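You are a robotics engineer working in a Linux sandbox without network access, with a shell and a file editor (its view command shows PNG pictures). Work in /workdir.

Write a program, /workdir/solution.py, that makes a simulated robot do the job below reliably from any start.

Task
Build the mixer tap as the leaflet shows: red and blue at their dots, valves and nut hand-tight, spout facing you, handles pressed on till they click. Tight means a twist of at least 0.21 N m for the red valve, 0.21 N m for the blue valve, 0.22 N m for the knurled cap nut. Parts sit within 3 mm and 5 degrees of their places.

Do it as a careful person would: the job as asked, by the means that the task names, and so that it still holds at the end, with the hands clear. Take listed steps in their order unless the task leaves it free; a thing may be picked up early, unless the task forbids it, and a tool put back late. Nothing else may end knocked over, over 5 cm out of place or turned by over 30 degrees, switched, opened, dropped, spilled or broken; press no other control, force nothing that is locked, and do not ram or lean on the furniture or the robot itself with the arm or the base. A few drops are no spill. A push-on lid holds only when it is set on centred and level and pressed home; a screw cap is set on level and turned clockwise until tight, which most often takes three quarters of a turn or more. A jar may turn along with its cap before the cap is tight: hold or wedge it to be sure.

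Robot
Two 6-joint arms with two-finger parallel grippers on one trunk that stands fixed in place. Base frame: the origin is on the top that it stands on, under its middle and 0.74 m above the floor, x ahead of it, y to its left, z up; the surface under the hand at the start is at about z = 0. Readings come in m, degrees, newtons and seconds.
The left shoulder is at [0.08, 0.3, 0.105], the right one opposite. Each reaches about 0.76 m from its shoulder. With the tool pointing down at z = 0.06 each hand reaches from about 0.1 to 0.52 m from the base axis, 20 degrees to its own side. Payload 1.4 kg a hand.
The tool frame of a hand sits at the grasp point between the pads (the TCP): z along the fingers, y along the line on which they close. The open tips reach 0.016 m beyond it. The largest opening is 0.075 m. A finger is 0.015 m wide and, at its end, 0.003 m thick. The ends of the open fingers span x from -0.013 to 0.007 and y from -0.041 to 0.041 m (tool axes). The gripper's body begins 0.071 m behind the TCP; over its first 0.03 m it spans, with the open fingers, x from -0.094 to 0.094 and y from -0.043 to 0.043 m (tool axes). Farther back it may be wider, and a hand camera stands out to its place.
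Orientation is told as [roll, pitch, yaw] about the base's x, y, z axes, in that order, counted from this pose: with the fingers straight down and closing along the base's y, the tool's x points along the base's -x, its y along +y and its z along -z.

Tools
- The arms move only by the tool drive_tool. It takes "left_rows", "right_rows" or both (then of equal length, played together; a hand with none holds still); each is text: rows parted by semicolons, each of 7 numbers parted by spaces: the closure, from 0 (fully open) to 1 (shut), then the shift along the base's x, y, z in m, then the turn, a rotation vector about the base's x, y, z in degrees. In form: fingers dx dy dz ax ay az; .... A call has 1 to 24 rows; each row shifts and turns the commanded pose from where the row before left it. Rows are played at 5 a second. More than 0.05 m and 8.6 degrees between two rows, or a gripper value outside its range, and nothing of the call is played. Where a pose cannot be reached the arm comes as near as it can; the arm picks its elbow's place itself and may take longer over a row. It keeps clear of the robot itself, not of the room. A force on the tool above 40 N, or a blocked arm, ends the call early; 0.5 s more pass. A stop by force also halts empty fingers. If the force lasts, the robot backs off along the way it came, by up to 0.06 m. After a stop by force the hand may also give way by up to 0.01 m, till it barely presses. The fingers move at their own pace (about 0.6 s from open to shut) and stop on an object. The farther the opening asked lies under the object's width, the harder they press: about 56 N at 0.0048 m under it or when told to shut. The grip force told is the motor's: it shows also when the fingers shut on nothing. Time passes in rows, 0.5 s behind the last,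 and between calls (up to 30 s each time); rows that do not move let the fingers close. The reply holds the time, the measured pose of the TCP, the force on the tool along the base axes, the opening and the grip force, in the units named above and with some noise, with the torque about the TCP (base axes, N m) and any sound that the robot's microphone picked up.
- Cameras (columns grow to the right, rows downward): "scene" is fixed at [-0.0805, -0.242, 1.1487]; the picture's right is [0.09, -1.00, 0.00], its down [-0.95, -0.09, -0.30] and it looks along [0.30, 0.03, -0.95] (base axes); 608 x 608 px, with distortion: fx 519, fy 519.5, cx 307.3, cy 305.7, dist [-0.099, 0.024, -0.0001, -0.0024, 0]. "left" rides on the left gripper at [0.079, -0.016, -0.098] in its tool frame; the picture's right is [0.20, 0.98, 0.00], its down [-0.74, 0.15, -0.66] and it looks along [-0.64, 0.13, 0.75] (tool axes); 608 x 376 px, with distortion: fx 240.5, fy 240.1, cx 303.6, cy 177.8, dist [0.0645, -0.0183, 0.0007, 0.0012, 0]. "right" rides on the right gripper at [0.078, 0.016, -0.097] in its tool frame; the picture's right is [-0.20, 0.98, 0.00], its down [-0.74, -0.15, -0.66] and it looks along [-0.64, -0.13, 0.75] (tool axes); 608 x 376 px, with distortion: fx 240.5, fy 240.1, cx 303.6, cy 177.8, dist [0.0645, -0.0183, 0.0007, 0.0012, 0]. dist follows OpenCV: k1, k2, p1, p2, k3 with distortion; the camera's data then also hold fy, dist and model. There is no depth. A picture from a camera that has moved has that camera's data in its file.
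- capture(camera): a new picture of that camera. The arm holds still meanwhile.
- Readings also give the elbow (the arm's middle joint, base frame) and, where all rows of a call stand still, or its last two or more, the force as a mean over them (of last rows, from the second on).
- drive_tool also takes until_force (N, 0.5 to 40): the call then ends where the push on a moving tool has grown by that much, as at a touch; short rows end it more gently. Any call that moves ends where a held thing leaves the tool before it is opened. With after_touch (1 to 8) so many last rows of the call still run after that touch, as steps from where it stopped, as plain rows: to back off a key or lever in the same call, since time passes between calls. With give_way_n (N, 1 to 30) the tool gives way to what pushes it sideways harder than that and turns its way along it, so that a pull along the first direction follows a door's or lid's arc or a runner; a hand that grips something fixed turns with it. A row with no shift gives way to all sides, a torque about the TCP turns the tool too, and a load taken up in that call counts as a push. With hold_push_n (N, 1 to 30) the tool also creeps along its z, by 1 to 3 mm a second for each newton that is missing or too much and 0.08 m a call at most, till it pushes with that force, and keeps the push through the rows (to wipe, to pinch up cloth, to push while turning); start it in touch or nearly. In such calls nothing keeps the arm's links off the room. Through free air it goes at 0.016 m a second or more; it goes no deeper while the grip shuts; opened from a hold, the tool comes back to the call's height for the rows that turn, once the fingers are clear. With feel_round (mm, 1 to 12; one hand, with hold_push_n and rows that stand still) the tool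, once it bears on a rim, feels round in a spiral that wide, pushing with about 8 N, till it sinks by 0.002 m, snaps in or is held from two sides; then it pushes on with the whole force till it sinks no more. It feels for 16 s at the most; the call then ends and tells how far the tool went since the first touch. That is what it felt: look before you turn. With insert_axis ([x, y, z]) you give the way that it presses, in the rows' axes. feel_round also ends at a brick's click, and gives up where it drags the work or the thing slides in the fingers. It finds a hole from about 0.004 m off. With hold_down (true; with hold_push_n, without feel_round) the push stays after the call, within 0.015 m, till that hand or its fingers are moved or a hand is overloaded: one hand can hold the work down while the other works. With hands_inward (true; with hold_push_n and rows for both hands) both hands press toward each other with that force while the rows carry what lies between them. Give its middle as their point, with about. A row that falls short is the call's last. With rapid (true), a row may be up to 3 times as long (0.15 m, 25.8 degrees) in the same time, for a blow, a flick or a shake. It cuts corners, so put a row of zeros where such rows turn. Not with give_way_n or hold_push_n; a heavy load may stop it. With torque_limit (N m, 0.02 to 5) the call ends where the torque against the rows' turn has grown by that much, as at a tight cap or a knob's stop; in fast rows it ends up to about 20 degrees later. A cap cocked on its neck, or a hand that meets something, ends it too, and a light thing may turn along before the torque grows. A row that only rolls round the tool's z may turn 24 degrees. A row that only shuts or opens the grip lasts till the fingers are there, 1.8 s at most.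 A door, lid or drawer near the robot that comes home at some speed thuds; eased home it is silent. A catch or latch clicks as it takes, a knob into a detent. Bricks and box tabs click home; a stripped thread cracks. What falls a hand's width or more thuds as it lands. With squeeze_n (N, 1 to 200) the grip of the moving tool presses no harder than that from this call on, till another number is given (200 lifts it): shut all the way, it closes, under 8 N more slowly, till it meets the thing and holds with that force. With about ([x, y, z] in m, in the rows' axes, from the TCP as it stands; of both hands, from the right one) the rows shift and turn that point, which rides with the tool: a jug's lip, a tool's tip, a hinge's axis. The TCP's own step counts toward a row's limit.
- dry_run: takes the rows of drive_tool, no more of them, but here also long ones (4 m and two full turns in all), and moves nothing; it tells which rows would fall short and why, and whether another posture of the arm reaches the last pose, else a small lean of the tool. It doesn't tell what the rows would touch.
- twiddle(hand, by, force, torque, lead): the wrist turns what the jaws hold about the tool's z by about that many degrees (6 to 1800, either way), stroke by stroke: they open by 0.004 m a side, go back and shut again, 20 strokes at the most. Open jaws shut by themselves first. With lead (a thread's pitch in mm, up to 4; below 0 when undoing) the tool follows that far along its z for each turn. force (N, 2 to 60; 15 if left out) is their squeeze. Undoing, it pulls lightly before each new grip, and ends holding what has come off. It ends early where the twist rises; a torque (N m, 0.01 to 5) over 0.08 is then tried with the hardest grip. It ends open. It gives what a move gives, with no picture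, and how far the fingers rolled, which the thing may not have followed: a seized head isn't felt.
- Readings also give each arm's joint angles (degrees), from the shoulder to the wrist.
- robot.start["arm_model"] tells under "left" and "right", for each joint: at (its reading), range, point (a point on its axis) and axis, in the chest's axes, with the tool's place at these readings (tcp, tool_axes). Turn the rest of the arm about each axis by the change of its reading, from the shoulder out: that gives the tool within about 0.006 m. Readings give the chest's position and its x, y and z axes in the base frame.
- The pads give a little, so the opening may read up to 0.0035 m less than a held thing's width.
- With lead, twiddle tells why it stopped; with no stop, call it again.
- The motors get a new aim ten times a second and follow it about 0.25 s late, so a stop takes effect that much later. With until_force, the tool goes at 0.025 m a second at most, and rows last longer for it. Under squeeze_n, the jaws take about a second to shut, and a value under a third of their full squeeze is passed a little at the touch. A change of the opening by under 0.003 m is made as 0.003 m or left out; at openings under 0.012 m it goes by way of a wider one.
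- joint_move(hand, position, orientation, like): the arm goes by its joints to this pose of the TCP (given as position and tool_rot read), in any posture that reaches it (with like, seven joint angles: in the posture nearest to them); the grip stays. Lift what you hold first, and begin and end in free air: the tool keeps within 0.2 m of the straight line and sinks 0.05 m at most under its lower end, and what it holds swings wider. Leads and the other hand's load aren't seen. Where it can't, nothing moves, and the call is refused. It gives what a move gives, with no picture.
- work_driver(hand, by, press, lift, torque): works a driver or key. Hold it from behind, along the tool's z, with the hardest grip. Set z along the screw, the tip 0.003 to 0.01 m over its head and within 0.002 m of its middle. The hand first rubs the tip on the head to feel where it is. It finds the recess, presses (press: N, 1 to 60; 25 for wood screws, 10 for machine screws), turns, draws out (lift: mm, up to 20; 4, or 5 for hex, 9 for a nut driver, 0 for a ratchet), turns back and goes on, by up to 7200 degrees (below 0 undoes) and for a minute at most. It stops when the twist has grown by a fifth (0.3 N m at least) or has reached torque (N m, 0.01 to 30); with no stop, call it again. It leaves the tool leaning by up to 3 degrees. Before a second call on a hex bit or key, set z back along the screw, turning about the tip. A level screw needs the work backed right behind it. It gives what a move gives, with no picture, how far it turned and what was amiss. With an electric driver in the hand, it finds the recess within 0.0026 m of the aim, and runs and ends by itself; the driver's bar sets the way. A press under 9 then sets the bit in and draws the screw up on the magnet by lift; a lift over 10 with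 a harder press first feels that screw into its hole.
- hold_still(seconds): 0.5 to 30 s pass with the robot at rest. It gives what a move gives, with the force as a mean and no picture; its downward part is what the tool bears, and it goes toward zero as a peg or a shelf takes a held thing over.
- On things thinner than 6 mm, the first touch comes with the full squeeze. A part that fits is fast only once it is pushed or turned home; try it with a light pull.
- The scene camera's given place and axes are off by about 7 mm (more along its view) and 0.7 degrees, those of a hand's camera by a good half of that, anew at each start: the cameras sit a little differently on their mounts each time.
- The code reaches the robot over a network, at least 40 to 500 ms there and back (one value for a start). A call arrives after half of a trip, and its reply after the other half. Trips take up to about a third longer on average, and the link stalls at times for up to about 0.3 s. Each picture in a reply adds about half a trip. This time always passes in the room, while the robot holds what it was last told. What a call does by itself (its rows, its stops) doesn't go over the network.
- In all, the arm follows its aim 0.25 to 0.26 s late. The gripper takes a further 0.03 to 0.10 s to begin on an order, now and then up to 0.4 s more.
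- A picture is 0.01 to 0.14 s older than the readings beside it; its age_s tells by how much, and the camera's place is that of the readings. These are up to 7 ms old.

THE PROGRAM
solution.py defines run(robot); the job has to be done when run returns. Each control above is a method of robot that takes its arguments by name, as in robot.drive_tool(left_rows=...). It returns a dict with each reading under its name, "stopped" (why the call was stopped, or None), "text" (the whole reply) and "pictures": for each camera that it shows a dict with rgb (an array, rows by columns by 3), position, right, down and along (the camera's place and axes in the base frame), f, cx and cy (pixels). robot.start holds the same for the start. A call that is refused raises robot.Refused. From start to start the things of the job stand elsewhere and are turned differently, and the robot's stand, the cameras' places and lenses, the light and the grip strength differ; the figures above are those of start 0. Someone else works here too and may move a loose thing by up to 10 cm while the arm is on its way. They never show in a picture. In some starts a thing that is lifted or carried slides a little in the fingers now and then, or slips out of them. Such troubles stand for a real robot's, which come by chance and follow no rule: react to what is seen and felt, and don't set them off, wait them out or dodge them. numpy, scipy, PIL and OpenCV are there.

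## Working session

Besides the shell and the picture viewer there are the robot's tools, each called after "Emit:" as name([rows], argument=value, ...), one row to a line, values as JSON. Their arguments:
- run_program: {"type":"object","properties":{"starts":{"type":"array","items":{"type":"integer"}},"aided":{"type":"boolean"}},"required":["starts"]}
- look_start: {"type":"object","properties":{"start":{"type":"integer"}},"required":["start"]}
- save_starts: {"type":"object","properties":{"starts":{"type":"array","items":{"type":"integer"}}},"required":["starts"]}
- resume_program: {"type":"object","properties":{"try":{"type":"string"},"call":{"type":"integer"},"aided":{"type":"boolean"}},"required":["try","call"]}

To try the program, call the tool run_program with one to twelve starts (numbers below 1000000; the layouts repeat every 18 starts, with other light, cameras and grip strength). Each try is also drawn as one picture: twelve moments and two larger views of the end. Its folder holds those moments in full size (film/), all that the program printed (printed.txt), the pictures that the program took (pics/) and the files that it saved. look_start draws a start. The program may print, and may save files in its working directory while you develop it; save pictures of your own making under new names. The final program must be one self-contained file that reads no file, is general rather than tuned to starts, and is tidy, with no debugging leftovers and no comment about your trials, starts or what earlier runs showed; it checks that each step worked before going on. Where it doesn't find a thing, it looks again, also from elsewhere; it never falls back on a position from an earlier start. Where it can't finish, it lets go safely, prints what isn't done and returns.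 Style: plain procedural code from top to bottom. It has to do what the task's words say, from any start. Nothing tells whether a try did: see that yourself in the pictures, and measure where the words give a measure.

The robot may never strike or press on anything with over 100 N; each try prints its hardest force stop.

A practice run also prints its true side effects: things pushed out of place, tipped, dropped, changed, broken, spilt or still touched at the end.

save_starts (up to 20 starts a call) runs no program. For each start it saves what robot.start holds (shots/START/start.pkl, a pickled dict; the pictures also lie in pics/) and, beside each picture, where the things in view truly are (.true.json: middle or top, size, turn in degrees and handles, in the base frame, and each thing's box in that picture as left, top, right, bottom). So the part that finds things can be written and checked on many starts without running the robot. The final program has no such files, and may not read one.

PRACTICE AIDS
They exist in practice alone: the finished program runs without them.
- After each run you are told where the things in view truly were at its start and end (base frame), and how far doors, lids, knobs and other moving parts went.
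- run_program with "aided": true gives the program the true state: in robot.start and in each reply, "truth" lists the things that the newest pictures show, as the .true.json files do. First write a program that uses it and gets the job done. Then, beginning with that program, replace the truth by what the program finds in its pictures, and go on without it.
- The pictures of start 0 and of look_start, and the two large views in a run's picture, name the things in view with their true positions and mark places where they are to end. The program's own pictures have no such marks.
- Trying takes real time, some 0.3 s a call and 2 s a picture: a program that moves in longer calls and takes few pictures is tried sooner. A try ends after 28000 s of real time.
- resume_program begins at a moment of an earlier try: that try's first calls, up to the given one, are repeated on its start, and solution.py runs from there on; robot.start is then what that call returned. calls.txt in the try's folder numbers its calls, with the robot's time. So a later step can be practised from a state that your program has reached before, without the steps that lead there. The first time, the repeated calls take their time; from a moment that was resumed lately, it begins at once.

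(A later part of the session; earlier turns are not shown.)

```bash
cd /workdir && cat runs/009_start1/log.txt | head -150; wc -l src/*.py; cat t2.py
```

```text
[77] ax 1 [ 0.84 -0.16  0.03 -0.22 -0.47 -0.72 -0.97 -0.69 -0.94 -0.77 -1.02 -1.27 -1.02 -0.9  -0.65 -0.4  -0.27 -0.02  0.23  0.48  0.73  0.57  0.41  0.66  0.06  0.18]
[103] ax 2 [-0.45 -0.8  -1.05 -1.3  -1.65 -1.8  -2.05 -2.3  -1.85 -1.2  -1.45 -1.7  -1.45 -1.2  -0.95 -0.7  -0.45 -0.2   0.05  0.3   0.55  0.8   0.95  1.2  -0.15  0.2 ]
[113] v3 [ 0.69 -0.28  1.12] [0.23 0.31 0.63]
[123] d3 [0.96 0.93 1.32] [0.48 0.44 0.69]
[133] d6 [0.72 1.02 1.17] [0.51 0.59 0.63]
[143] slow [-0.73 -0.08  0.67] [0.85 0.44 0.66]
[153] dith [-1.28 -0.89 -0.37] [0.47 0.33 0.41]
  181 src/a_base.py
  142 src/b_move.py
  220 src/c_see.py
   34 src/d_shapes.py
  191 src/e_calib.py
  768 total
def body(robot):
    take_reading(robot.start);B=spin(2,S.q[0])[:3,:3];p0=origin(forward(S.q));cmd=np.zeros(3)
    def go(*pts,still=0):
        nonlocal cmd
        rows=[]
        for p in list(pts)+[pts[-1]]*still:
            p=np.array(p,float);rows.append('0 %.6f %.6f %.6f 0 0 0'%tuple(B@(p-cmd)/1e3));cmd=p
        take_reading(robot.drive_tool(right_rows=';'.join(rows)));return B.T@(origin(forward(S.q))-p0)-cmd
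    for ax in (1,2):
        o=[go(cmd+np.eye(3)[ax]*.25*d)[ax] for d in [1]*12+[-1]*14];note('ax',ax,np.array(o))
    rng=np.random.default_rng(0)
    for name,pre in (('v3',[[0,0,3]]),('d3',[[0,2,3]]),('d6',[[0,4,6]]),('slow',[[0,4,6],[0,3,4.5],[0,2,3],[0,1,1.5],[0,.5,.75]]),('dith',[[0,2,2],[0,-1.5,-1.5],[0,1,1],[0,-.7,-.7],[0,.4,.4]])):
        o=[]
        for k in range(10):
            t=rng.uniform(-1,1,3);o.append(go(t+pre[0],*[t+p for p in pre],t))
        note(name,np.mean(o,0),np.std(o,0))
```

```bash
cd /workdir && cat src/a_base.py src/b_move.py
```

```text
"""Builds the mixer tap of the leaflet with the right arm.

Lengths are in mm and angles in degrees. The world frame lies on the table under the
tap's post, with y toward the red dot. A part's frame has its origin at the middle of
its foot and z along its axis. Poses are 4 x 4 matrices.
"""
import itertools
from types import SimpleNamespace as Record

import cv2
import numpy as np
from scipy.spatial.transform import Rotation

S = Record()
UP = np.array([0.0, 0.0, 1.0])


class Failed(Exception):
    """A step did not work out."""


# ---------------------------------------------------------------- geometry

def unit(v):
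    return v / np.maximum(np.linalg.norm(v, axis=-1, keepdims=True), 1e-9)


def length(v):
    return np.linalg.norm(v, axis=-1)


def shift(p):
    p = np.asarray(p, float)
    pose = np.zeros(p.shape[:-1] + (4, 4)) + np.eye(4)
    pose[..., :3, 3] = p
    return pose


def spin(axis, angle):
    """Turns about the x (0), y (1) or z (2) axis."""
    angle = np.radians(angle)
    i, j = (axis + 1) % 3, (axis + 2) % 3
    pose = np.zeros(np.shape(angle) + (4, 4)) + np.eye(4)
    pose[..., i, i] = pose[..., j, j] = np.cos(angle)
    pose[..., j, i] = np.sin(angle)
    pose[..., i, j] = -np.sin(angle)
    return pose


def motion(x):
    """The pose of a rotation vector followed by a shift."""
    x = np.asarray(x, float)
    pose = shift(x[..., 3:])
    pose[..., :3, :3] = Rotation.from_rotvec(x[..., :3], degrees=True).as_matrix()
    return pose


def numbers(pose):
    """The inverse of motion."""
    turn = Rotation.from_matrix(pose[..., :3, :3]).as_rotvec(degrees=True)
    return np.concatenate([turn, pose[..., :3, 3]], axis=-1)


def inverse(pose):
    return np.linalg.inv(pose)


def carry(pose, points):
    return np.asarray(points, float) @ np.swapaxes(pose[..., :3, :3], -1, -2) + (
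        pose[..., None, :3, 3] if np.ndim(points) > 1 else pose[..., :3, 3])


def origin(pose):
    return pose[..., :3, 3]


def tilt(pose):
    return np.degrees(np.arccos(np.clip(pose[..., 2, 2], -1, 1)))


def azimuth(v):
    return np.degrees(np.arctan2(v[..., 1], v[..., 0]))


def wrap(angle):
    return (angle + 180) % 360 - 180


def grid(*axes):
    return np.array(list(itertools.product(*axes)), float)


# ---------------------------------------------------------------- the arm's model

DOWN = np.diag([-1.0, 1.0, -1.0, 1.0])
ARM_FOOT = shift([60, -300, 0])
LINKS = np.array([[0, 0, 0], [20, 0, 105], [0, 0, 264], [245, 0, 60], [0, 0, -74], [0, 0, 0]])
AXES = (2, 1, 1, 1, 0, 2)
SENSES = np.array([1, 1, 1, 1, -1, -1])
ZEROS = np.array([0, 0, 90, 90, 90, 0])
WRIST_TO_TOOL = shift([-44, 0, -166.25]) @ DOWN
LIMITS = np.array([[-148, -88, 2, -88, 2, -118], [173, 118, 175, 88, 178, 118]])
CAMERA_MOUNT = motion([-29.49, -36.28, 96.84, 78.7, 16.0, -98.6])

# How far the true arm may differ from its readings: joint offsets, sag per N m,
# the pose of its foot in the world, and the camera on its mount.
ERROR_SPREAD = np.array([0.01, 3, 3, 3, 3, 3, 0, 0.3, 0.4, 0.8, 0.8, 0,
                         0.3, 0.3, 20, 200, 200, 3, 0.3, 0.3, 0.3, 2.5, 2.5, 3.5]) + 1e-4


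def joint_frames(q):
    frames, pose = [], np.eye(4)
    for j in range(6):
        pose = pose @ shift(LINKS[j]) @ spin(AXES[j], SENSES[j] * (q[..., j] - ZEROS[j]))
        frames.append(pose)
    return frames


def forward(q):
    return joint_frames(q)[5] @ WRIST_TO_TOOL


def backward(pose):
    """The joint angles for a pose of the tool over the arm's foot; NaN beyond reach."""
    wrist = pose @ inverse(WRIST_TO_TOOL)
    q1 = azimuth(origin(wrist))
    m = spin(2, -q1) @ wrist
    pitch = np.arctan2(m[..., 0, 2], m[..., 2, 2])
    out = m[..., 0, 3] + 74 * np.sin(pitch) - 20
    up = m[..., 2, 3] + 74 * np.cos(pitch) - 105
    span, upper, fore = np.hypot(out, up), 264, np.hypot(245, 60)
    with np.errstate(invalid="ignore"):
        q2 = np.arctan2(out, up) - np.arccos((span**2 + upper**2 - fore**2) / (2 * span * upper))
    forearm = np.arctan2(out - upper * np.sin(q2), up - upper * np.cos(q2)) - np.arctan2(245, 60)
    angles = [np.radians(q1), q2, forearm - q2, pitch - forearm,
              np.arcsin(np.clip(m[..., 1, 2], -1, 1)), -np.arctan2(m[..., 1, 0], m[..., 1, 1])]
    return np.degrees(np.stack(angles, axis=-1)) + ZEROS


def weight_torques(q):
    frames = joint_frames(q)
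    masses = ((3, 12.0, origin(frames[2])), (4, 7.0, origin(frames[3])),
              (6, 11.0, carry(frames[5], [0, 0, -40])))
    torques = [sum(weight * np.sum(np.cross(at - origin(frames[j]), -UP) * frames[j][..., :3, AXES[j]], -1)
                   for last, weight, at in masses if j < last) for j in range(6)]
    return np.stack(torques, axis=-1) * SENSES / 1000


def arm_foot(errors):
    return shift(S.foot_guess) @ motion(errors[12:18])


def true_tool(q, errors=None):
    """Where the tool is in the world when the joints read q."""
    errors = S.errors if errors is None else errors
    return arm_foot(errors) @ forward(q + errors[:6] + errors[6:12] * weight_torques(q))


def true_mount(errors):
    return CAMERA_MOUNT @ motion(errors[18:])


def joints_for(pose):
    """What the joints must read for the tool to be at this pose in the world."""
    q = backward(inverse(arm_foot(S.errors)) @ pose) - S.errors[:6]
    return q - S.errors[6:12] * weight_torques(q - S.errors[6:12] * weight_torques(q))


def joint_margin(q):
    return np.nan_to_num(np.minimum(q - LIMITS[0], LIMITS[1] - q).min(-1), nan=-99)


def attitude(heading, lean):
    """Fingers down, closing level, and leaning toward the heading."""
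    return spin(2, heading) @ spin(1, -np.asarray(lean, float)) @ DOWN


def bearing(point):
    return azimuth(point - origin(arm_foot(S.errors)))


# ---------------------------------------------------------------- room to move

FINGER_TIP = 15.0
FINGER_BACK = [[5.5, 0.1, 14.6], [6.3, 2.5, 14.7], [6.3, 7.5, -12.6], [6.3, 13.9, -28.2], [6.3, 22.6, -48.9],
               [6.3, 26, -56], [6.3, 27, -75]]
FINGER_PAD = [[5.5, 0.1, 14.6], [-4.5, 0, 14.5], [-17.4, 0.1, 0.4], [-32.1, 1.1, -15.7], [-46.8, 2.1, -32.2],
              [-80, 2, -70]]
FINGER_BALLS = np.array(
    [[x, out, z, r] for z, out, r, xs in (
        (13.5, 1.5, 2, (-4, 0, 4)), (8, 2, 2.5, (-9, -2, 4)), (1, 2.5, 3, (-14, -5, 4)),
        (-9, 3.5, 4.5, (-21, -9, 3)), (-23, 6, 7, (-31, -16, 0)), (-41, 10, 11, (-46, -25, -4)),
        (-60, 12, 14, (-74, -50, -27, -6))) for x in xs])
HAND_BALLS = np.array(
    [[x, y, -88, 20] for x in (-76, -44, -10) for y in (-28, 0, 28)]
    + [[-44, 0, -125, 34], [-44, 0, -166, 46], [20, 12, -110, 8], [50, 16, -110, 8], [84, 16, -107, 20]])
HIGH_JOINTS = backward(shift([280, 0, 270]) @ attitude(0, 35))


def block(centre, half, top, rounding=0.0, yaw=0.0):
    """An upright obstacle with a rounded rectangle for its footprint."""
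    return [centre[0], centre[1], np.cos(np.radians(yaw)), np.sin(np.radians(yaw)),
            half[0] - rounding, half[1] - rounding, rounding, top]


def pillar(centre, radius, top):
    return block(centre, (radius, radius), top, radius)


def distances(points, blocks):
    """The distance from each point to the nearest obstacle."""
    cx, cy, cos, sin, hx, hy, rounding, top = np.array(blocks, np.float32).T
    points = points.astype(np.float32)
    x, y = points[..., 0, None] - cx, points[..., 1, None] - cy
    a, b = abs(x * cos + y * sin) - hx, abs(y * cos - x * sin) - hy
    side = np.hypot(np.maximum(a, 0), np.maximum(b, 0)) + np.minimum(np.maximum(a, b), 0) - rounding
    above = points[..., 2, None] - top
    return (np.hypot(np.maximum(side, 0), np.maximum(above, 0)) + np.minimum(np.maximum(side, above), 0)).min(-1)


def hand_balls(opening):
    fingers = [FINGER_BALLS * [1, side, 1, 1] + [0, side * opening / 2, 0, 0] for side in (1, -1)]
    return np.concatenate(fingers + [HAND_BALLS])


def clearance(poses, balls, blocks):
    """The least room that the balls, carried by each pose, have."""
    poses = np.reshape(poses, (-1, 4, 4))
    pieces = [(distances(carry(poses[i:i + 200], balls[:, :3]), blocks) - balls[:, 3]).min(-1)
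              for i in range(0, len(poses), 200)]
    return np.concatenate(pieces + [np.zeros(0)])


# ---------------------------------------------------------------- moving

def take_reading(reply):
    S.reading = reply
    pose = shift(np.array(reply["right_position"]) * 1000)
    pose[:3, :3] = Rotation.from_euler("xyz", reply["right_tool_rot"], degrees=True).as_matrix()
    told = np.delete(reply["right_joint angles"], 2)
    finer = backward(inverse(ARM_FOOT) @ pose @ DOWN)
    S.q = finer if np.all(abs(finer - told) < 1) else told
    S.opening = reply["right_opening"] * 1000


def tool():
    return true_tool(S.q)


def row_texts(path, closure):
    poses = forward(np.array(path))
    turns = numbers(poses[1:] @ inverse(poses[:-1]))[:, :3]
    steps = np.diff(origin(poses), axis=0) / 1000
    return ["%.4f %.6f %.6f %.6f %.4f %.4f %.4f" % (closure, *step, *turn) for step, turn in zip(steps, turns)]


def play(path, **options):
    """Shifts the arm's aim along a path of joint angles; tells whether it went to the end."""
    rows = row_texts(path, S.closure)
    for i in range(0, len(rows), 24):
        take_reading(S.robot.drive_tool(right_rows=";".join(rows[i:i + 24]), **options))
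        if S.reading["stopped"] or "out of reach" in S.reading["text"]:
            note("stopped", S.reading["stopped"], [l for l in S.reading["text"].split("\n") if "reach" in l])  #D
            return False
    return True


def joint_line(a, b, step=28.0):
    ends = forward(np.array([a, b]))
    turn = length(numbers(ends[1] @ inverse(ends[0]))[:3])
    count = int(max(length(origin(ends[1]) - origin(ends[0])) / step, turn / 6.5, abs(b - a).max() / 6.5)) + 1
    while True:
        path = a + (b - a) * np.linspace(0, 1, count + 1)[:, None]
        poses = forward(path)
        turns = length(numbers(poses[1:] @ inverse(poses[:-1]))[:, :3])
        if turns.max() < 8 and length(np.diff(origin(poses), axis=0)).max() < 1.5 * step:
            return path
        count += 1


def raised(q, share):
    return q + share * (HIGH_JOINTS - q) * [0, 1, 1, 1, 1, 0]


def route(start, goal, balls, blocks, margin=18.0):
    """A path of joint angles that rises just as far as it must to keep clear of things."""
    best, best_room = None, -np.inf
    for a, b in sorted(itertools.product((0, 0.2, 0.4, 0.7, 1), repeat=2), key=sum):
        corners = [start] + [raised(start, a)] * (a > 0) + [raised(goal, b)] * (b > 0) + [goal]
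        fine = true_tool(np.concatenate([joint_line(p, q, 10) for p, q in zip(corners, corners[1:])]))
        room = clearance(fine, balls, blocks)
        way = np.r_[0, np.cumsum(length(np.diff(origin(fine), axis=0)))]
        need = np.minimum(margin, np.minimum(room[0] + 0.15 * way, room[-1] + 0.15 * (way[-1] - way)) - 2)
        if (room - need).min() > best_room:
            best, best_room = corners, (room - need).min()
        if best_room >= 0:
            break
    if best_room < -margin / 2:
        raise Failed("no clear way for the arm")
    return np.concatenate([joint_line(p, q) for p, q in zip(best, best[1:])])


def travel(goal):
    """Goes through free air to these joint angles."""
    for _ in range(2):
        path = route(S.q, goal, moving_balls(), obstacles())
        if play(np.r_[path, path[-1:], path[-1:]]):
            return
    raise Failed("the arm was stopped on its way")


def set_opening(opening, **options):
    S.closure = float(np.clip(1 - opening / 75, 0, 1))
    play([S.q, S.q], **options)


def look():
    picture = S.robot.capture(camera="right")["pictures"]["right"]
    view = make_view(picture, S.q, S.opening)
    view.call = S.robot.count  #D
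    return view
```

```bash
cd /workdir && cat src/c_see.py src/d_shapes.py src/e_calib.py
```

```text
# ---------------------------------------------------------------- pictures

def make_view(picture, q, opening):
    rgb = np.ascontiguousarray(picture["rgb"], np.uint8)
    lens = np.array([[picture["f"], 0, picture["cx"]], [0, picture["fy"], picture["cy"]], [0, 0, 1]])
    view = Record(rgb=rgb, lens=lens, dist=np.array(picture["dist"], float), q=q, opening=opening,
                  image=cv2.GaussianBlur((rgb / np.float32(255)) ** 0.75 * 255, (0, 0), 0.5), edges=None)
    pose_view(view)
    return view


def pose_view(view):
    view.tool = true_tool(view.q)
    view.eye = view.tool @ true_mount(S.errors)
    view.free = finger_mask(view)


def pixels(view, local):
    """Where points, given in the camera's frame, show in the picture; far outside if behind it."""
    depth = np.maximum(local[..., 2], 1.0)
    x, y = local[..., 0] / depth, local[..., 1] / depth
    r2 = np.minimum(x * x + y * y, 3.0)
    k1, k2, p1, p2 = view.dist[:4]
    gain = 1 + k1 * r2 + k2 * r2 * r2
    u = x * gain + 2 * p1 * x * y + p2 * (r2 + 2 * x * x)
    v = y * gain + p1 * (r2 + 2 * y * y) + 2 * p2 * x * y
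    return np.stack([u, v], -1) * np.diag(view.lens)[:2] + view.lens[:2, 2]


def project(view, points):
    return pixels(view, carry(inverse(view.eye), points))


def rays(view, uv):
    flat = cv2.undistortPoints(np.asarray(uv, float).reshape(-1, 1, 2), view.lens, view.dist).reshape(-1, 2)
    return unit(np.c_[flat, np.ones(len(flat))] @ view.eye[:3, :3].T)


def on_level(view, uv, height):
    ray = rays(view, uv)
    return origin(view.eye) + ray * ((height - view.eye[2, 3]) / np.minimum(ray[:, 2:], -1e-3))


def sample(image, uv, how=cv2.INTER_LINEAR):
    flat = np.asarray(uv, np.float32).reshape(-1, 2)
    padded = np.resize(flat, (len(flat) // 1024 + 1, 1024, 2))
    values = cv2.remap(image, padded, None, how).reshape((-1,) + image.shape[2:])
    return values[:len(flat)].reshape(uv.shape[:-1] + image.shape[2:])


def is_free(view, uv):
    return sample(view.free, uv, cv2.INTER_NEAREST) > 0


def finger_points(opening, side, points):
    return np.array(points, float) * [1, side, 1] + [0, side * opening / 2, 0]


def finger_mask(view):
    """Marks the part of the picture that the gripper leaves free."""
    free = np.zeros(view.rgb.shape[:2], np.uint8)
    free[3:262, 3:-3] = 1
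    camera = inverse(view.eye) @ view.tool
    for side in (1, -1):
        back = finger_points(view.opening, side, FINGER_BACK)
        pad = finger_points(view.opening, side, FINGER_PAD)
        outline = pixels(view, carry(camera, np.r_[back[::-1], pad])).round().astype(np.int32)
        cv2.fillPoly(free, [outline], 0)
        cv2.polylines(free, [outline], True, 0, 5)
    return free


# ---------------------------------------------------------------- outlines of things

def rim(radius, height, centre=(0, 0), start=0, end=360):
    count = int(np.clip(radius * (end - start) / 130, 4 + (end - start) / 40, 48))
    angle = np.radians(start + (np.arange(count) + 0.5) * (end - start) / count)
    cos, sin = np.cos(angle), np.sin(angle)
    return np.c_[centre[0] + radius * cos, centre[1] + radius * sin, height + 0 * cos, -sin, cos, 0 * cos]


def line(*corners, step=4.0):
    pieces = []
    for a, b in zip(np.array(corners[:-1], float), np.array(corners[1:], float)):
        count = max(int(length(b - a) / step), 1)
        share = (np.arange(count)[:, None] + 0.5) / count
        pieces.append(np.c_[a + share * (b - a), np.tile(unit(b - a), (count, 1))])
    return np.concatenate(pieces)


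def rod(radius, low, high, centre=(0, 0)):
    return [*centre, low, *centre, high, radius]


def shape(edges, rods=(), solids=()):
    """Sharp edges, cylinders whose sides show, and cylinders that only hide what is behind them."""
    sides = [np.c_[piece, np.full(len(piece), way * r[6])] for r in rods for way in (1, -1)
             for piece in [line(r[:3], r[3:6], step=2.5)]]
    return Record(edges=np.concatenate(edges), sides=np.concatenate(sides + [np.zeros((0, 7))]),
                  solids=np.array(list(rods) + list(solids), float).reshape(-1, 7))


def moved_solids(solids, pose):
    return np.c_[carry(pose, solids[:, :3]), carry(pose, solids[:, 3:6]), solids[:, 6]]


def hidden(points, eye, solids, skin=0.4):
    """Which points lie behind one of the cylinders, as seen from the eye."""
    axis = unit(solids[:, 3:6] - solids[:, :3])
    height = length(solids[:, 3:6] - solids[:, :3])
    start = points[:, None] - solids[:, :3]
    way = (eye - points)[:, None]
    start_z, way_z = (start * axis).sum(2), (way * axis).sum(2) + 1e-9
    a = (way * way).sum(2) - way_z**2 + 1e-9
    b = (start * way).sum(2) - start_z * way_z
    square = b * b - a * ((start * start).sum(2) - start_z**2 - (solids[:, 6] - skin) ** 2)
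    root = np.sqrt(np.maximum(square, 0))
    low, high = (skin - start_z) / way_z, (height - skin - start_z) / way_z
    enter = np.maximum(np.maximum((-b - root) / a, np.minimum(low, high)), 0)
    leave = np.minimum(np.minimum((-b + root) / a, np.maximum(low, high)), 1)
    return ((square > 0) & (leave > enter)).any(1)


def outline(form, eye):
    """The points and directions of a shape's edges that face an eye given in the shape's frame."""
    middle, axis, radius = form.sides[:, :3], form.sides[:, 3:6], form.sides[:, 6:]
    toward = eye - middle
    toward -= axis * (toward * axis).sum(1, keepdims=True)
    near = np.minimum(abs(radius) / length(toward)[:, None], 0.99)
    side = abs(radius) * near * unit(toward) + radius * np.sqrt(1 - near**2) * np.cross(axis, unit(toward))
    points, ways = np.r_[form.edges[:, :3], middle + side], np.r_[form.edges[:, 3:], axis]
    shown = ~hidden(points, eye, form.solids)
    return points[shown], ways[shown]


def seen_outline(view, form, pose, screens):
    """The same in the world, without what the fingers or the screening cylinders hide."""
    points, ways = outline(form, origin(inverse(pose) @ view.eye))
    points, ways = carry(pose, points), ways @ pose[:3, :3].T
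    shown = is_free(view, project(view, points))
    if screens is not None and len(screens):
        shown[shown] = ~hidden(points[shown], origin(view.eye), screens)
    return points[shown], ways[shown]


def normals(view, points, ways):
    uv = project(view, points)
    along = unit(project(view, points + 0.1 * ways) - uv)
    return uv, along[..., ::-1] * [1, -1]


def edge_map(view):
    """Strength and doubled direction of the picture's edges, sharp and blurred."""
    if view.edges is None:
        gx, gy = (cv2.Sobel(view.image, cv2.CV_32F, *d, scale=1 / 8) for d in ((1, 0), (0, 1)))
        xx, yy, xy = (gx * gx).sum(2), (gy * gy).sum(2), (gx * gy).sum(2)
        field = np.dstack([xx - yy, 2 * xy]) / (xx + yy + 90)[..., None] * view.free[..., None]
        view.edges = field.astype(np.float32)
    return view.edges


def edge_scores(view, points, ways):
    """How well outlines (the last axis but one runs along each) lie on edges, from -1 to 1."""
    uv, n = normals(view, points, ways)
    field = sample(edge_map(view), uv)
    return (field[..., 0] * (n[..., 0] ** 2 - n[..., 1] ** 2) + field[..., 1] * 2 * n[..., 0] * n[..., 1]).mean(-1)


def best_pose(view, form, poses, screens=None):
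    """The best of some poses that lie near one another, and its score."""
    middle = poses[len(poses) // 2]
    points, ways = seen_outline(view, form, middle, screens)
    if len(points) < 8:
        return middle, 0.0
    stride = len(points) // 150 + 1
    moves = poses @ inverse(middle)
    scores = edge_scores(view, carry(moves, points[::stride]), ways[::stride] @ np.swapaxes(moves[:, :3, :3], 1, 2))
    return poses[scores.argmax()], scores.max()


def nearest_edges(view, uv, normal, reach):
    """The distance along each normal to the picture's edge, and that edge's weight."""
    steps = np.arange(-reach - 0.5, reach + 0.51, 0.25)
    profile = sample(view.image, uv[:, None] + steps[:, None] * normal[:, None], cv2.INTER_CUBIC)
    slope, steps = length(profile[:, 4:] - profile[:, :-4]), steps[2:-2]
    best = (slope * np.exp(-0.5 * (steps / reach) ** 2)).argmax(1)
    strength = slope[np.arange(len(best)), best]
    found = (best > 0) & (best < len(steps) - 1) & (strength > 7)
    return steps[best], found * np.minimum(strength / 22, 1)


def fit(views, form, pose, spread, pivot=None, screens=None, prior=None, reaches=(4, 3, 2.5, 2, 1.5, 1.5)):
    """Moves a pose until the shape's outline lies on the edges in the pictures.

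    spread tells how far it may turn about and shift along the pivot's axes from the prior pose.
    """
    prior = pose if prior is None else prior
    pivot = shift(origin(prior)) if pivot is None else pivot
    x = numbers(inverse(pivot) @ pose @ inverse(prior) @ pivot)
    stiffness = np.diag(1 / np.array(spread, float) ** 2)
    for reach in reaches:
        information, pull, matched, count = np.zeros((6, 6)), -stiffness @ x, 0.0, 0
        nudges = pivot @ motion(x + 0.01 * np.eye(6)) @ inverse(pivot @ motion(x))
        for view in views:
            points, ways = seen_outline(view, form, pose, screens)
            if len(points) < 4:
                continue
            uv, normal = normals(view, points, ways)
            gap, weight = nearest_edges(view, uv, normal, reach)
            slopes = ((project(view, carry(nudges, points)) - uv) * normal).sum(2) / 0.01
            matched += np.sum(weight * (abs(gap) < 0.8))
            count += len(points)
            weight = weight / (1 + (3 * gap / reach) ** 2) / 0.6
            information += (slopes * weight) @ slopes.T
            pull += slopes @ (weight * gap)
        x = x + np.linalg.solve(information + stiffness, pull)
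        pose = pivot @ motion(x) @ inverse(pivot) @ prior
    return Record(pose=pose, x=x, information=information, match=matched / max(count, 1), count=count)


# ---------------------------------------------------------------- the things of the job

PLATE_TOP, SOCKET_TOP, BOSS_TOP, POST_TOP, STUD_TOP = 62.2, 81.4, 85.0, 117.0, 130.0
SOCKETS = {"red": (0.0, 76.0), "blue": (0.0, -76.0)}
DOTS = np.array([[-11, 38.1, PLATE_TOP], [-11, -38.1, PLATE_TOP]])
TAP = shape(
    [rim(r, z, at) for at in SOCKETS.values() for r, z in ((16, SOCKET_TOP), (9.3, BOSS_TOP))]
    + [rim(6.8, PLATE_TOP, dot) for dot in DOTS] + [rim(10.9, POST_TOP), rim(4.9, STUD_TOP)]
    + [line((x, -79, PLATE_TOP), (x, 92, PLATE_TOP)) for x in (-27, 27)]
    + [rim(27, PLATE_TOP, (0, -79), 180, 360), line((-13, 106, PLATE_TOP), (13, 106, PLATE_TOP)),
       rim(14, PLATE_TOP, (13, 92), 0, 90), rim(14, PLATE_TOP, (-13, 92), 90, 180)],
    [rod(16, 65, SOCKET_TOP, at) for at in SOCKETS.values()] + [rod(10.9, 65, POST_TOP), rod(4.9, POST_TOP, STUD_TOP)],
    [rod(10.8, 62, BOSS_TOP, at) for at in SOCKETS.values()])
TAP_SOLIDS = np.r_[TAP.solids, [rod(27, 40, PLATE_TOP, (0, y)) for y in np.linspace(-79, 79, 7)],
                   [[x, -120, z, x, 120, z, r] for x, z, r in ((0, 25, 30), (-36, 38, 9), (36, 38, 9))],
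                   [[-45, y, z, 45, y, z, 10] for y in (-111, 111) for z in (10, 24, 37)]]
ROOM = [block((0, 0), (2000, 2000), 0),
        block((0, 0), (45, 120), 46), block((0, 0), (12, 140), 4), block((0, 0), (27, 106), PLATE_TOP, 14),
        pillar((0, 0), 11, POST_TOP), pillar((0, 0), 5, STUD_TOP),
        *[pillar(at, 16, BOSS_TOP) for at in SOCKETS.values()],
        *[block((500, 20), (315 - 0.57 * low, 225), low + 40) for low in range(0, 280, 40)],
        block((0, -850), (2000, 500), 900),
        block((0, 830), (2000, 500), 55), block((0, 900), (2000, 500), 120)]


def moving_balls():
    return hand_balls(S.opening)


def obstacles():
    base = origin(arm_foot(S.errors)) - origin(ARM_FOOT)
    return ROOM + [pillar(base, 55, 900), block((0, 0), (2000, 2000), 85)]


# ---------------------------------------------------------------- finding the tap, and the arm's errors

def colour_mask(view, colour):
    r, g, b = np.moveaxis(cv2.GaussianBlur(view.rgb, (0, 0), 0.8).astype(np.float32), 2, 0)
    if colour == "red":
        return (r > 2.0 * g + 8) & (r > 1.9 * b + 8) & (g < 1.6 * b + 15) & (view.free > 0)
    return (b > 1.7 * r + 10) & (b > 1.3 * g + 5) & (view.free > 0)


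def blobs(mask, least=12):
    """The middle and the area in pixels of each patch of a mask."""
    _, _, stats, middles = cv2.connectedComponentsWithStats(mask.astype(np.uint8))
    keep = np.flatnonzero(stats[1:, 4] >= least) + 1
    return middles[keep], stats[keep, 4]


def patch_radius(view, uv, area, point):
    """The radius of a level disc at the point that would fill this many pixels."""
    corners = project(view, point + np.eye(3)) - project(view, point)
    return np.sqrt(area / np.pi / max(abs(np.linalg.det(corners[:2, :2])), 1e-6))


def tap_poses(view, red_ray, blue_ray):
    """Poses of the tap, a little tilted in all ways, that put its dots on these rays."""
    tilts = motion(np.c_[grid(np.arange(-8, 8.1, 1), np.arange(-8, 8.1, 1)), np.zeros((289, 4))])
    red, blue = (ray / -(tilts[:, :3, 2] @ ray)[:, None] for ray in (red_ray, blue_ray))
    scale = length(DOTS[0] - DOTS[1]) / length(red - blue)[:, None]
    poses = tilts @ spin(2, azimuth(np.einsum("nji,nj->ni", tilts[:, :3, :3], red - blue)) - 90)
    poses[:, :3, 3] = origin(view.eye) + red * scale - carry(poses, DOTS[0])
    return poses


def find_tap(view):
    """Fits the tap where a red and a blue dot show at the right distance from each other."""
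    dots = {}
    for colour in ("red", "blue"):
        dots[colour] = []
        for uv, area in zip(*blobs(colour_mask(view, colour))):
            point = on_level(view, uv, PLATE_TOP)[0]
            if 4 < patch_radius(view, uv, area, point) < 10:
                dots[colour].append((point, rays(view, uv)[0]))
    best = None
    for (red, red_ray), (blue, blue_ray) in itertools.product(dots["red"], dots["blue"]):
        if 55 < length(red - blue) < 105:
            pose, _ = best_pose(view, TAP, tap_poses(view, red_ray, blue_ray))
            found = fit([view], TAP, pose, [3, 3, 3, 5, 5, 5])
            note("tap", found.match, found.count, numbers(found.pose))  #D
            if found.match > 0.5 and found.count > 120 and (best is None or found.match > best.match):
                best = found
    return best


def camera_slopes(q, errors):
    """The camera's poses, and how the world seems to move in them as each error grows."""
    eye = true_tool(q, errors) @ true_mount(errors)
    others = [true_tool(q, e) @ true_mount(e) for e in errors + 1e-3 * np.diag(ERROR_SPREAD)]
    return eye, np.stack([numbers(other @ inverse(eye)) for other in others], axis=-1) / 1e-3


def add_sighting(view, found):
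    """Keeps where the camera stood by the tap's outline, and how surely."""
    to_pivot = shift(origin(found.pose) - found.x[3:])
    lever = np.stack([numbers(inverse(to_pivot) @ motion(x) @ to_pivot) for x in 1e-3 * np.eye(6)], 1) / 1e-3
    covariance = np.linalg.inv(lever.T @ found.information @ lever + 1e-3 * np.eye(6))
    covariance += np.diag([0.05, 0.05, 0.05, 0.25, 0.25, 0.25]) ** 2
    S.sightings.append((view.q, inverse(found.pose) @ view.eye, np.linalg.inv(np.linalg.cholesky(covariance))))


def solve_errors():
    """The arm's errors that best explain all sightings of the tap; returns their covariance."""
    q, eyes, weights = (np.array(column) for column in zip(*S.sightings))
    for _ in range(5):
        eye, slopes = camera_slopes(q, S.errors)
        misses = (weights @ numbers(eyes @ inverse(eye))[..., None])[..., 0]
        trust = 1 / np.sqrt(1 + (length(misses) / max(4, 2 * np.median(length(misses)))) ** 2)
        rows = np.r_[(weights @ slopes * trust[:, None, None]).reshape(-1, 24), S.error_weights]
        wanted = np.r_[(misses * trust[:, None]).ravel(), S.error_weights @ ((S.error_prior - S.errors) / ERROR_SPREAD)]
        S.errors = S.errors + ERROR_SPREAD * np.linalg.lstsq(rows, wanted, rcond=None)[0]
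    note("misses", length(misses), "\n errors", S.errors)  #D
    return np.linalg.inv(rows.T @ rows)


def measure_mount(views):
    """Finds how the camera sits on its mount from the outline of the open fingers."""
    still = Record(**vars(views[0]))
    still.image = np.median([view.image for view in views], axis=0).astype(np.float32)
    still.free, still.edges, still.eye = np.ones_like(still.free), None, np.eye(4)
    form = shape([line(*finger_points(still.opening, side, points), step=1.5)
                  for side in (1, -1) for points in (FINGER_BACK[:5], FINGER_PAD[:5])])
    still.edges = cv2.GaussianBlur(edge_map(still), (0, 0), 1.5)
    offsets = grid(np.arange(-8, 8.1, 0.8), np.arange(-8, 8.1, 0.8), np.arange(-15, 15.1, 1.5))
    nominal = inverse(CAMERA_MOUNT)
    pose, _ = best_pose(still, form, shift(offsets) @ nominal)
    found = fit([still], form, pose, ERROR_SPREAD[18:], pivot=np.eye(4), prior=nominal)
    note("mount", found.match, found.count, -found.x)  #D
    if found.match < 0.5:
        return False
    S.error_prior[18:] = numbers(inverse(motion(found.x)))
    scaled = found.information / 4 * np.outer(ERROR_SPREAD[18:], ERROR_SPREAD[18:])
    S.error_weights[18:, 18:] = np.linalg.cholesky(scaled + np.eye(6)).T
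    return True


def lookouts():
    """Joint angles, high over the table, from which the hand may take a picture."""
    azimuths, out, height, lean, bank, roll = grid(
        np.arange(-90, 91, 15), (100, 160, 220, 280, 340, 400, 460), (150, 190, 230), (-8, 3, 14, 25, 36),
        (-14, 0, 14), (-100, -50, 0, 50, 100)).T
    poses = spin(2, azimuths) @ shift(np.c_[out, 0 * out, height]) @ spin(1, -lean) @ spin(0, bank) @ spin(2, roll) @ DOWN
    poses = shift(origin(arm_foot(S.errors))) @ poses
    q = joints_for(poses)
    keep = (joint_margin(q) > 6) & ((bank == 0) | (np.arange(len(q)) % 7 == 0))
    q, poses = q[keep], poses[keep]
    return q[clearance(poses, hand_balls(75)[::2], obstacles()) > 25]


def in_sight(q, points, view):
    """Which points the camera would see past the fingers from each of these joint angles, and from how far."""
    eyes = true_tool(q) @ true_mount(S.errors)
    local = carry(inverse(eyes), points)
    free = cv2.erode(view.free, np.ones((21, 21), np.uint8), borderValue=0)
    return sample(free, pixels(view, local), cv2.INTER_NEAREST) > 0, length(local), eyes


def raise_hands():
    """Lifts both hands clear of everything; the left one then stays out of the way."""
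    rows = {}
    for side, swing in (("left", 15), ("right", 0)):
        start = np.delete(S.reading[side + "_joint angles"], 2)
        begin = forward(start)
        poses = [shift(origin(begin) + [out, 0, up]) @ attitude(start[0], lean)
                 for out, up, lean in ((0, 14, 1), (2, 30, 6), (4, 50, 13), (0, 72, 20), (-15, 95, 25), (-40, 110, 27))]
        path = [start, *backward(np.array(poses))]
        path += [path[-1] + [swing * share, 0, 0, 0, 0, 0] for share in (0.33, 0.67, 1, 1)]
        rows[side + "_rows"] = ";".join(row_texts(path, 0))
    take_reading(S.robot.drive_tool(**rows))
    if S.reading["stopped"]:
        raise Failed("the hands could not be raised")


def first_sight_of_tap():
    for out, height, lean, swing in [(*place, swing) for place in ((190, 205, 17), (270, 205, 18))
                                     for swing in (15, -8, 38)]:
        goal = backward(spin(2, swing) @ shift([out, 0, height]) @ attitude(0, lean))
        path = joint_line(S.q, goal)
        play(np.r_[path, path[-1:], path[-1:]])
        view = look()
        found = find_tap(view)
        if found:
            add_sighting(view, found)
            S.foot_guess = S.foot_guess - origin(found.pose) * [1, 1, 0]
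            return view
    raise Failed("the tap was not found")


def calibrate():
    """Finds the tap and looks at it from many postures to learn where the hand truly is."""
    S.foot_guess, S.errors, S.sightings = origin(ARM_FOOT), np.zeros(24), []
    S.error_prior, S.error_weights = np.zeros(24), np.eye(24)
    views = [first_sight_of_tap()]
    covariance = solve_errors()
    q = lookouts()
    marks = np.r_[DOTS, [[x, y, PLATE_TOP] for x in (-27, 27) for y in (-100, -40, 40, 100)],
                  [[0, 76, BOSS_TOP], [0, -76, BOSS_TOP], [0, 0, STUD_TOP]]]
    seen, distance, eyes = in_sight(q, marks, views[0])
    clear_dots = np.array([not hidden(DOTS, origin(eye), TAP.solids, -7).any() for eye in eyes])
    steep = (eyes[:, 2, 3] - PLATE_TOP) / distance[:, :2].max(1) > 0.55
    q = q[seen[:, :2].all(1) & (seen.mean(1) > 0.75) & (distance[:, :2].max(1) < 310) & clear_dots & steep]
    slopes = camera_slopes(q, S.errors)[1] / np.array([0.1, 0.1, 0.1, 0.4, 0.4, 0.4])[:, None]
    note("calibration views", len(q))  #D
    while len(S.sightings) < 12 and len(views) < 24 and len(q):
        gain = np.linalg.slogdet(np.eye(6) + slopes @ covariance @ np.swapaxes(slopes, 1, 2))[1]
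        strain = abs(q - S.q).max(1)
        best = np.argmax(gain - strain * (0.4 if len(S.sightings) < 2 else 0.012) - 99 * (strain < 15))
        travel(q[best])
        q, slopes = np.delete(q, best, 0), np.delete(slopes, best, 0)
        views.append(look())
        found = find_tap(views[-1])
        if found:
            add_sighting(views[-1], found)
            covariance = solve_errors()
        if len(views) == 5 and measure_mount(views):
            covariance = solve_errors()
    if len(S.sightings) < 7 or not measure_mount(views):
        raise Failed("the hand's camera could not be calibrated")
    solve_errors()
    for view in views:
        pose_view(view)
    return views
```

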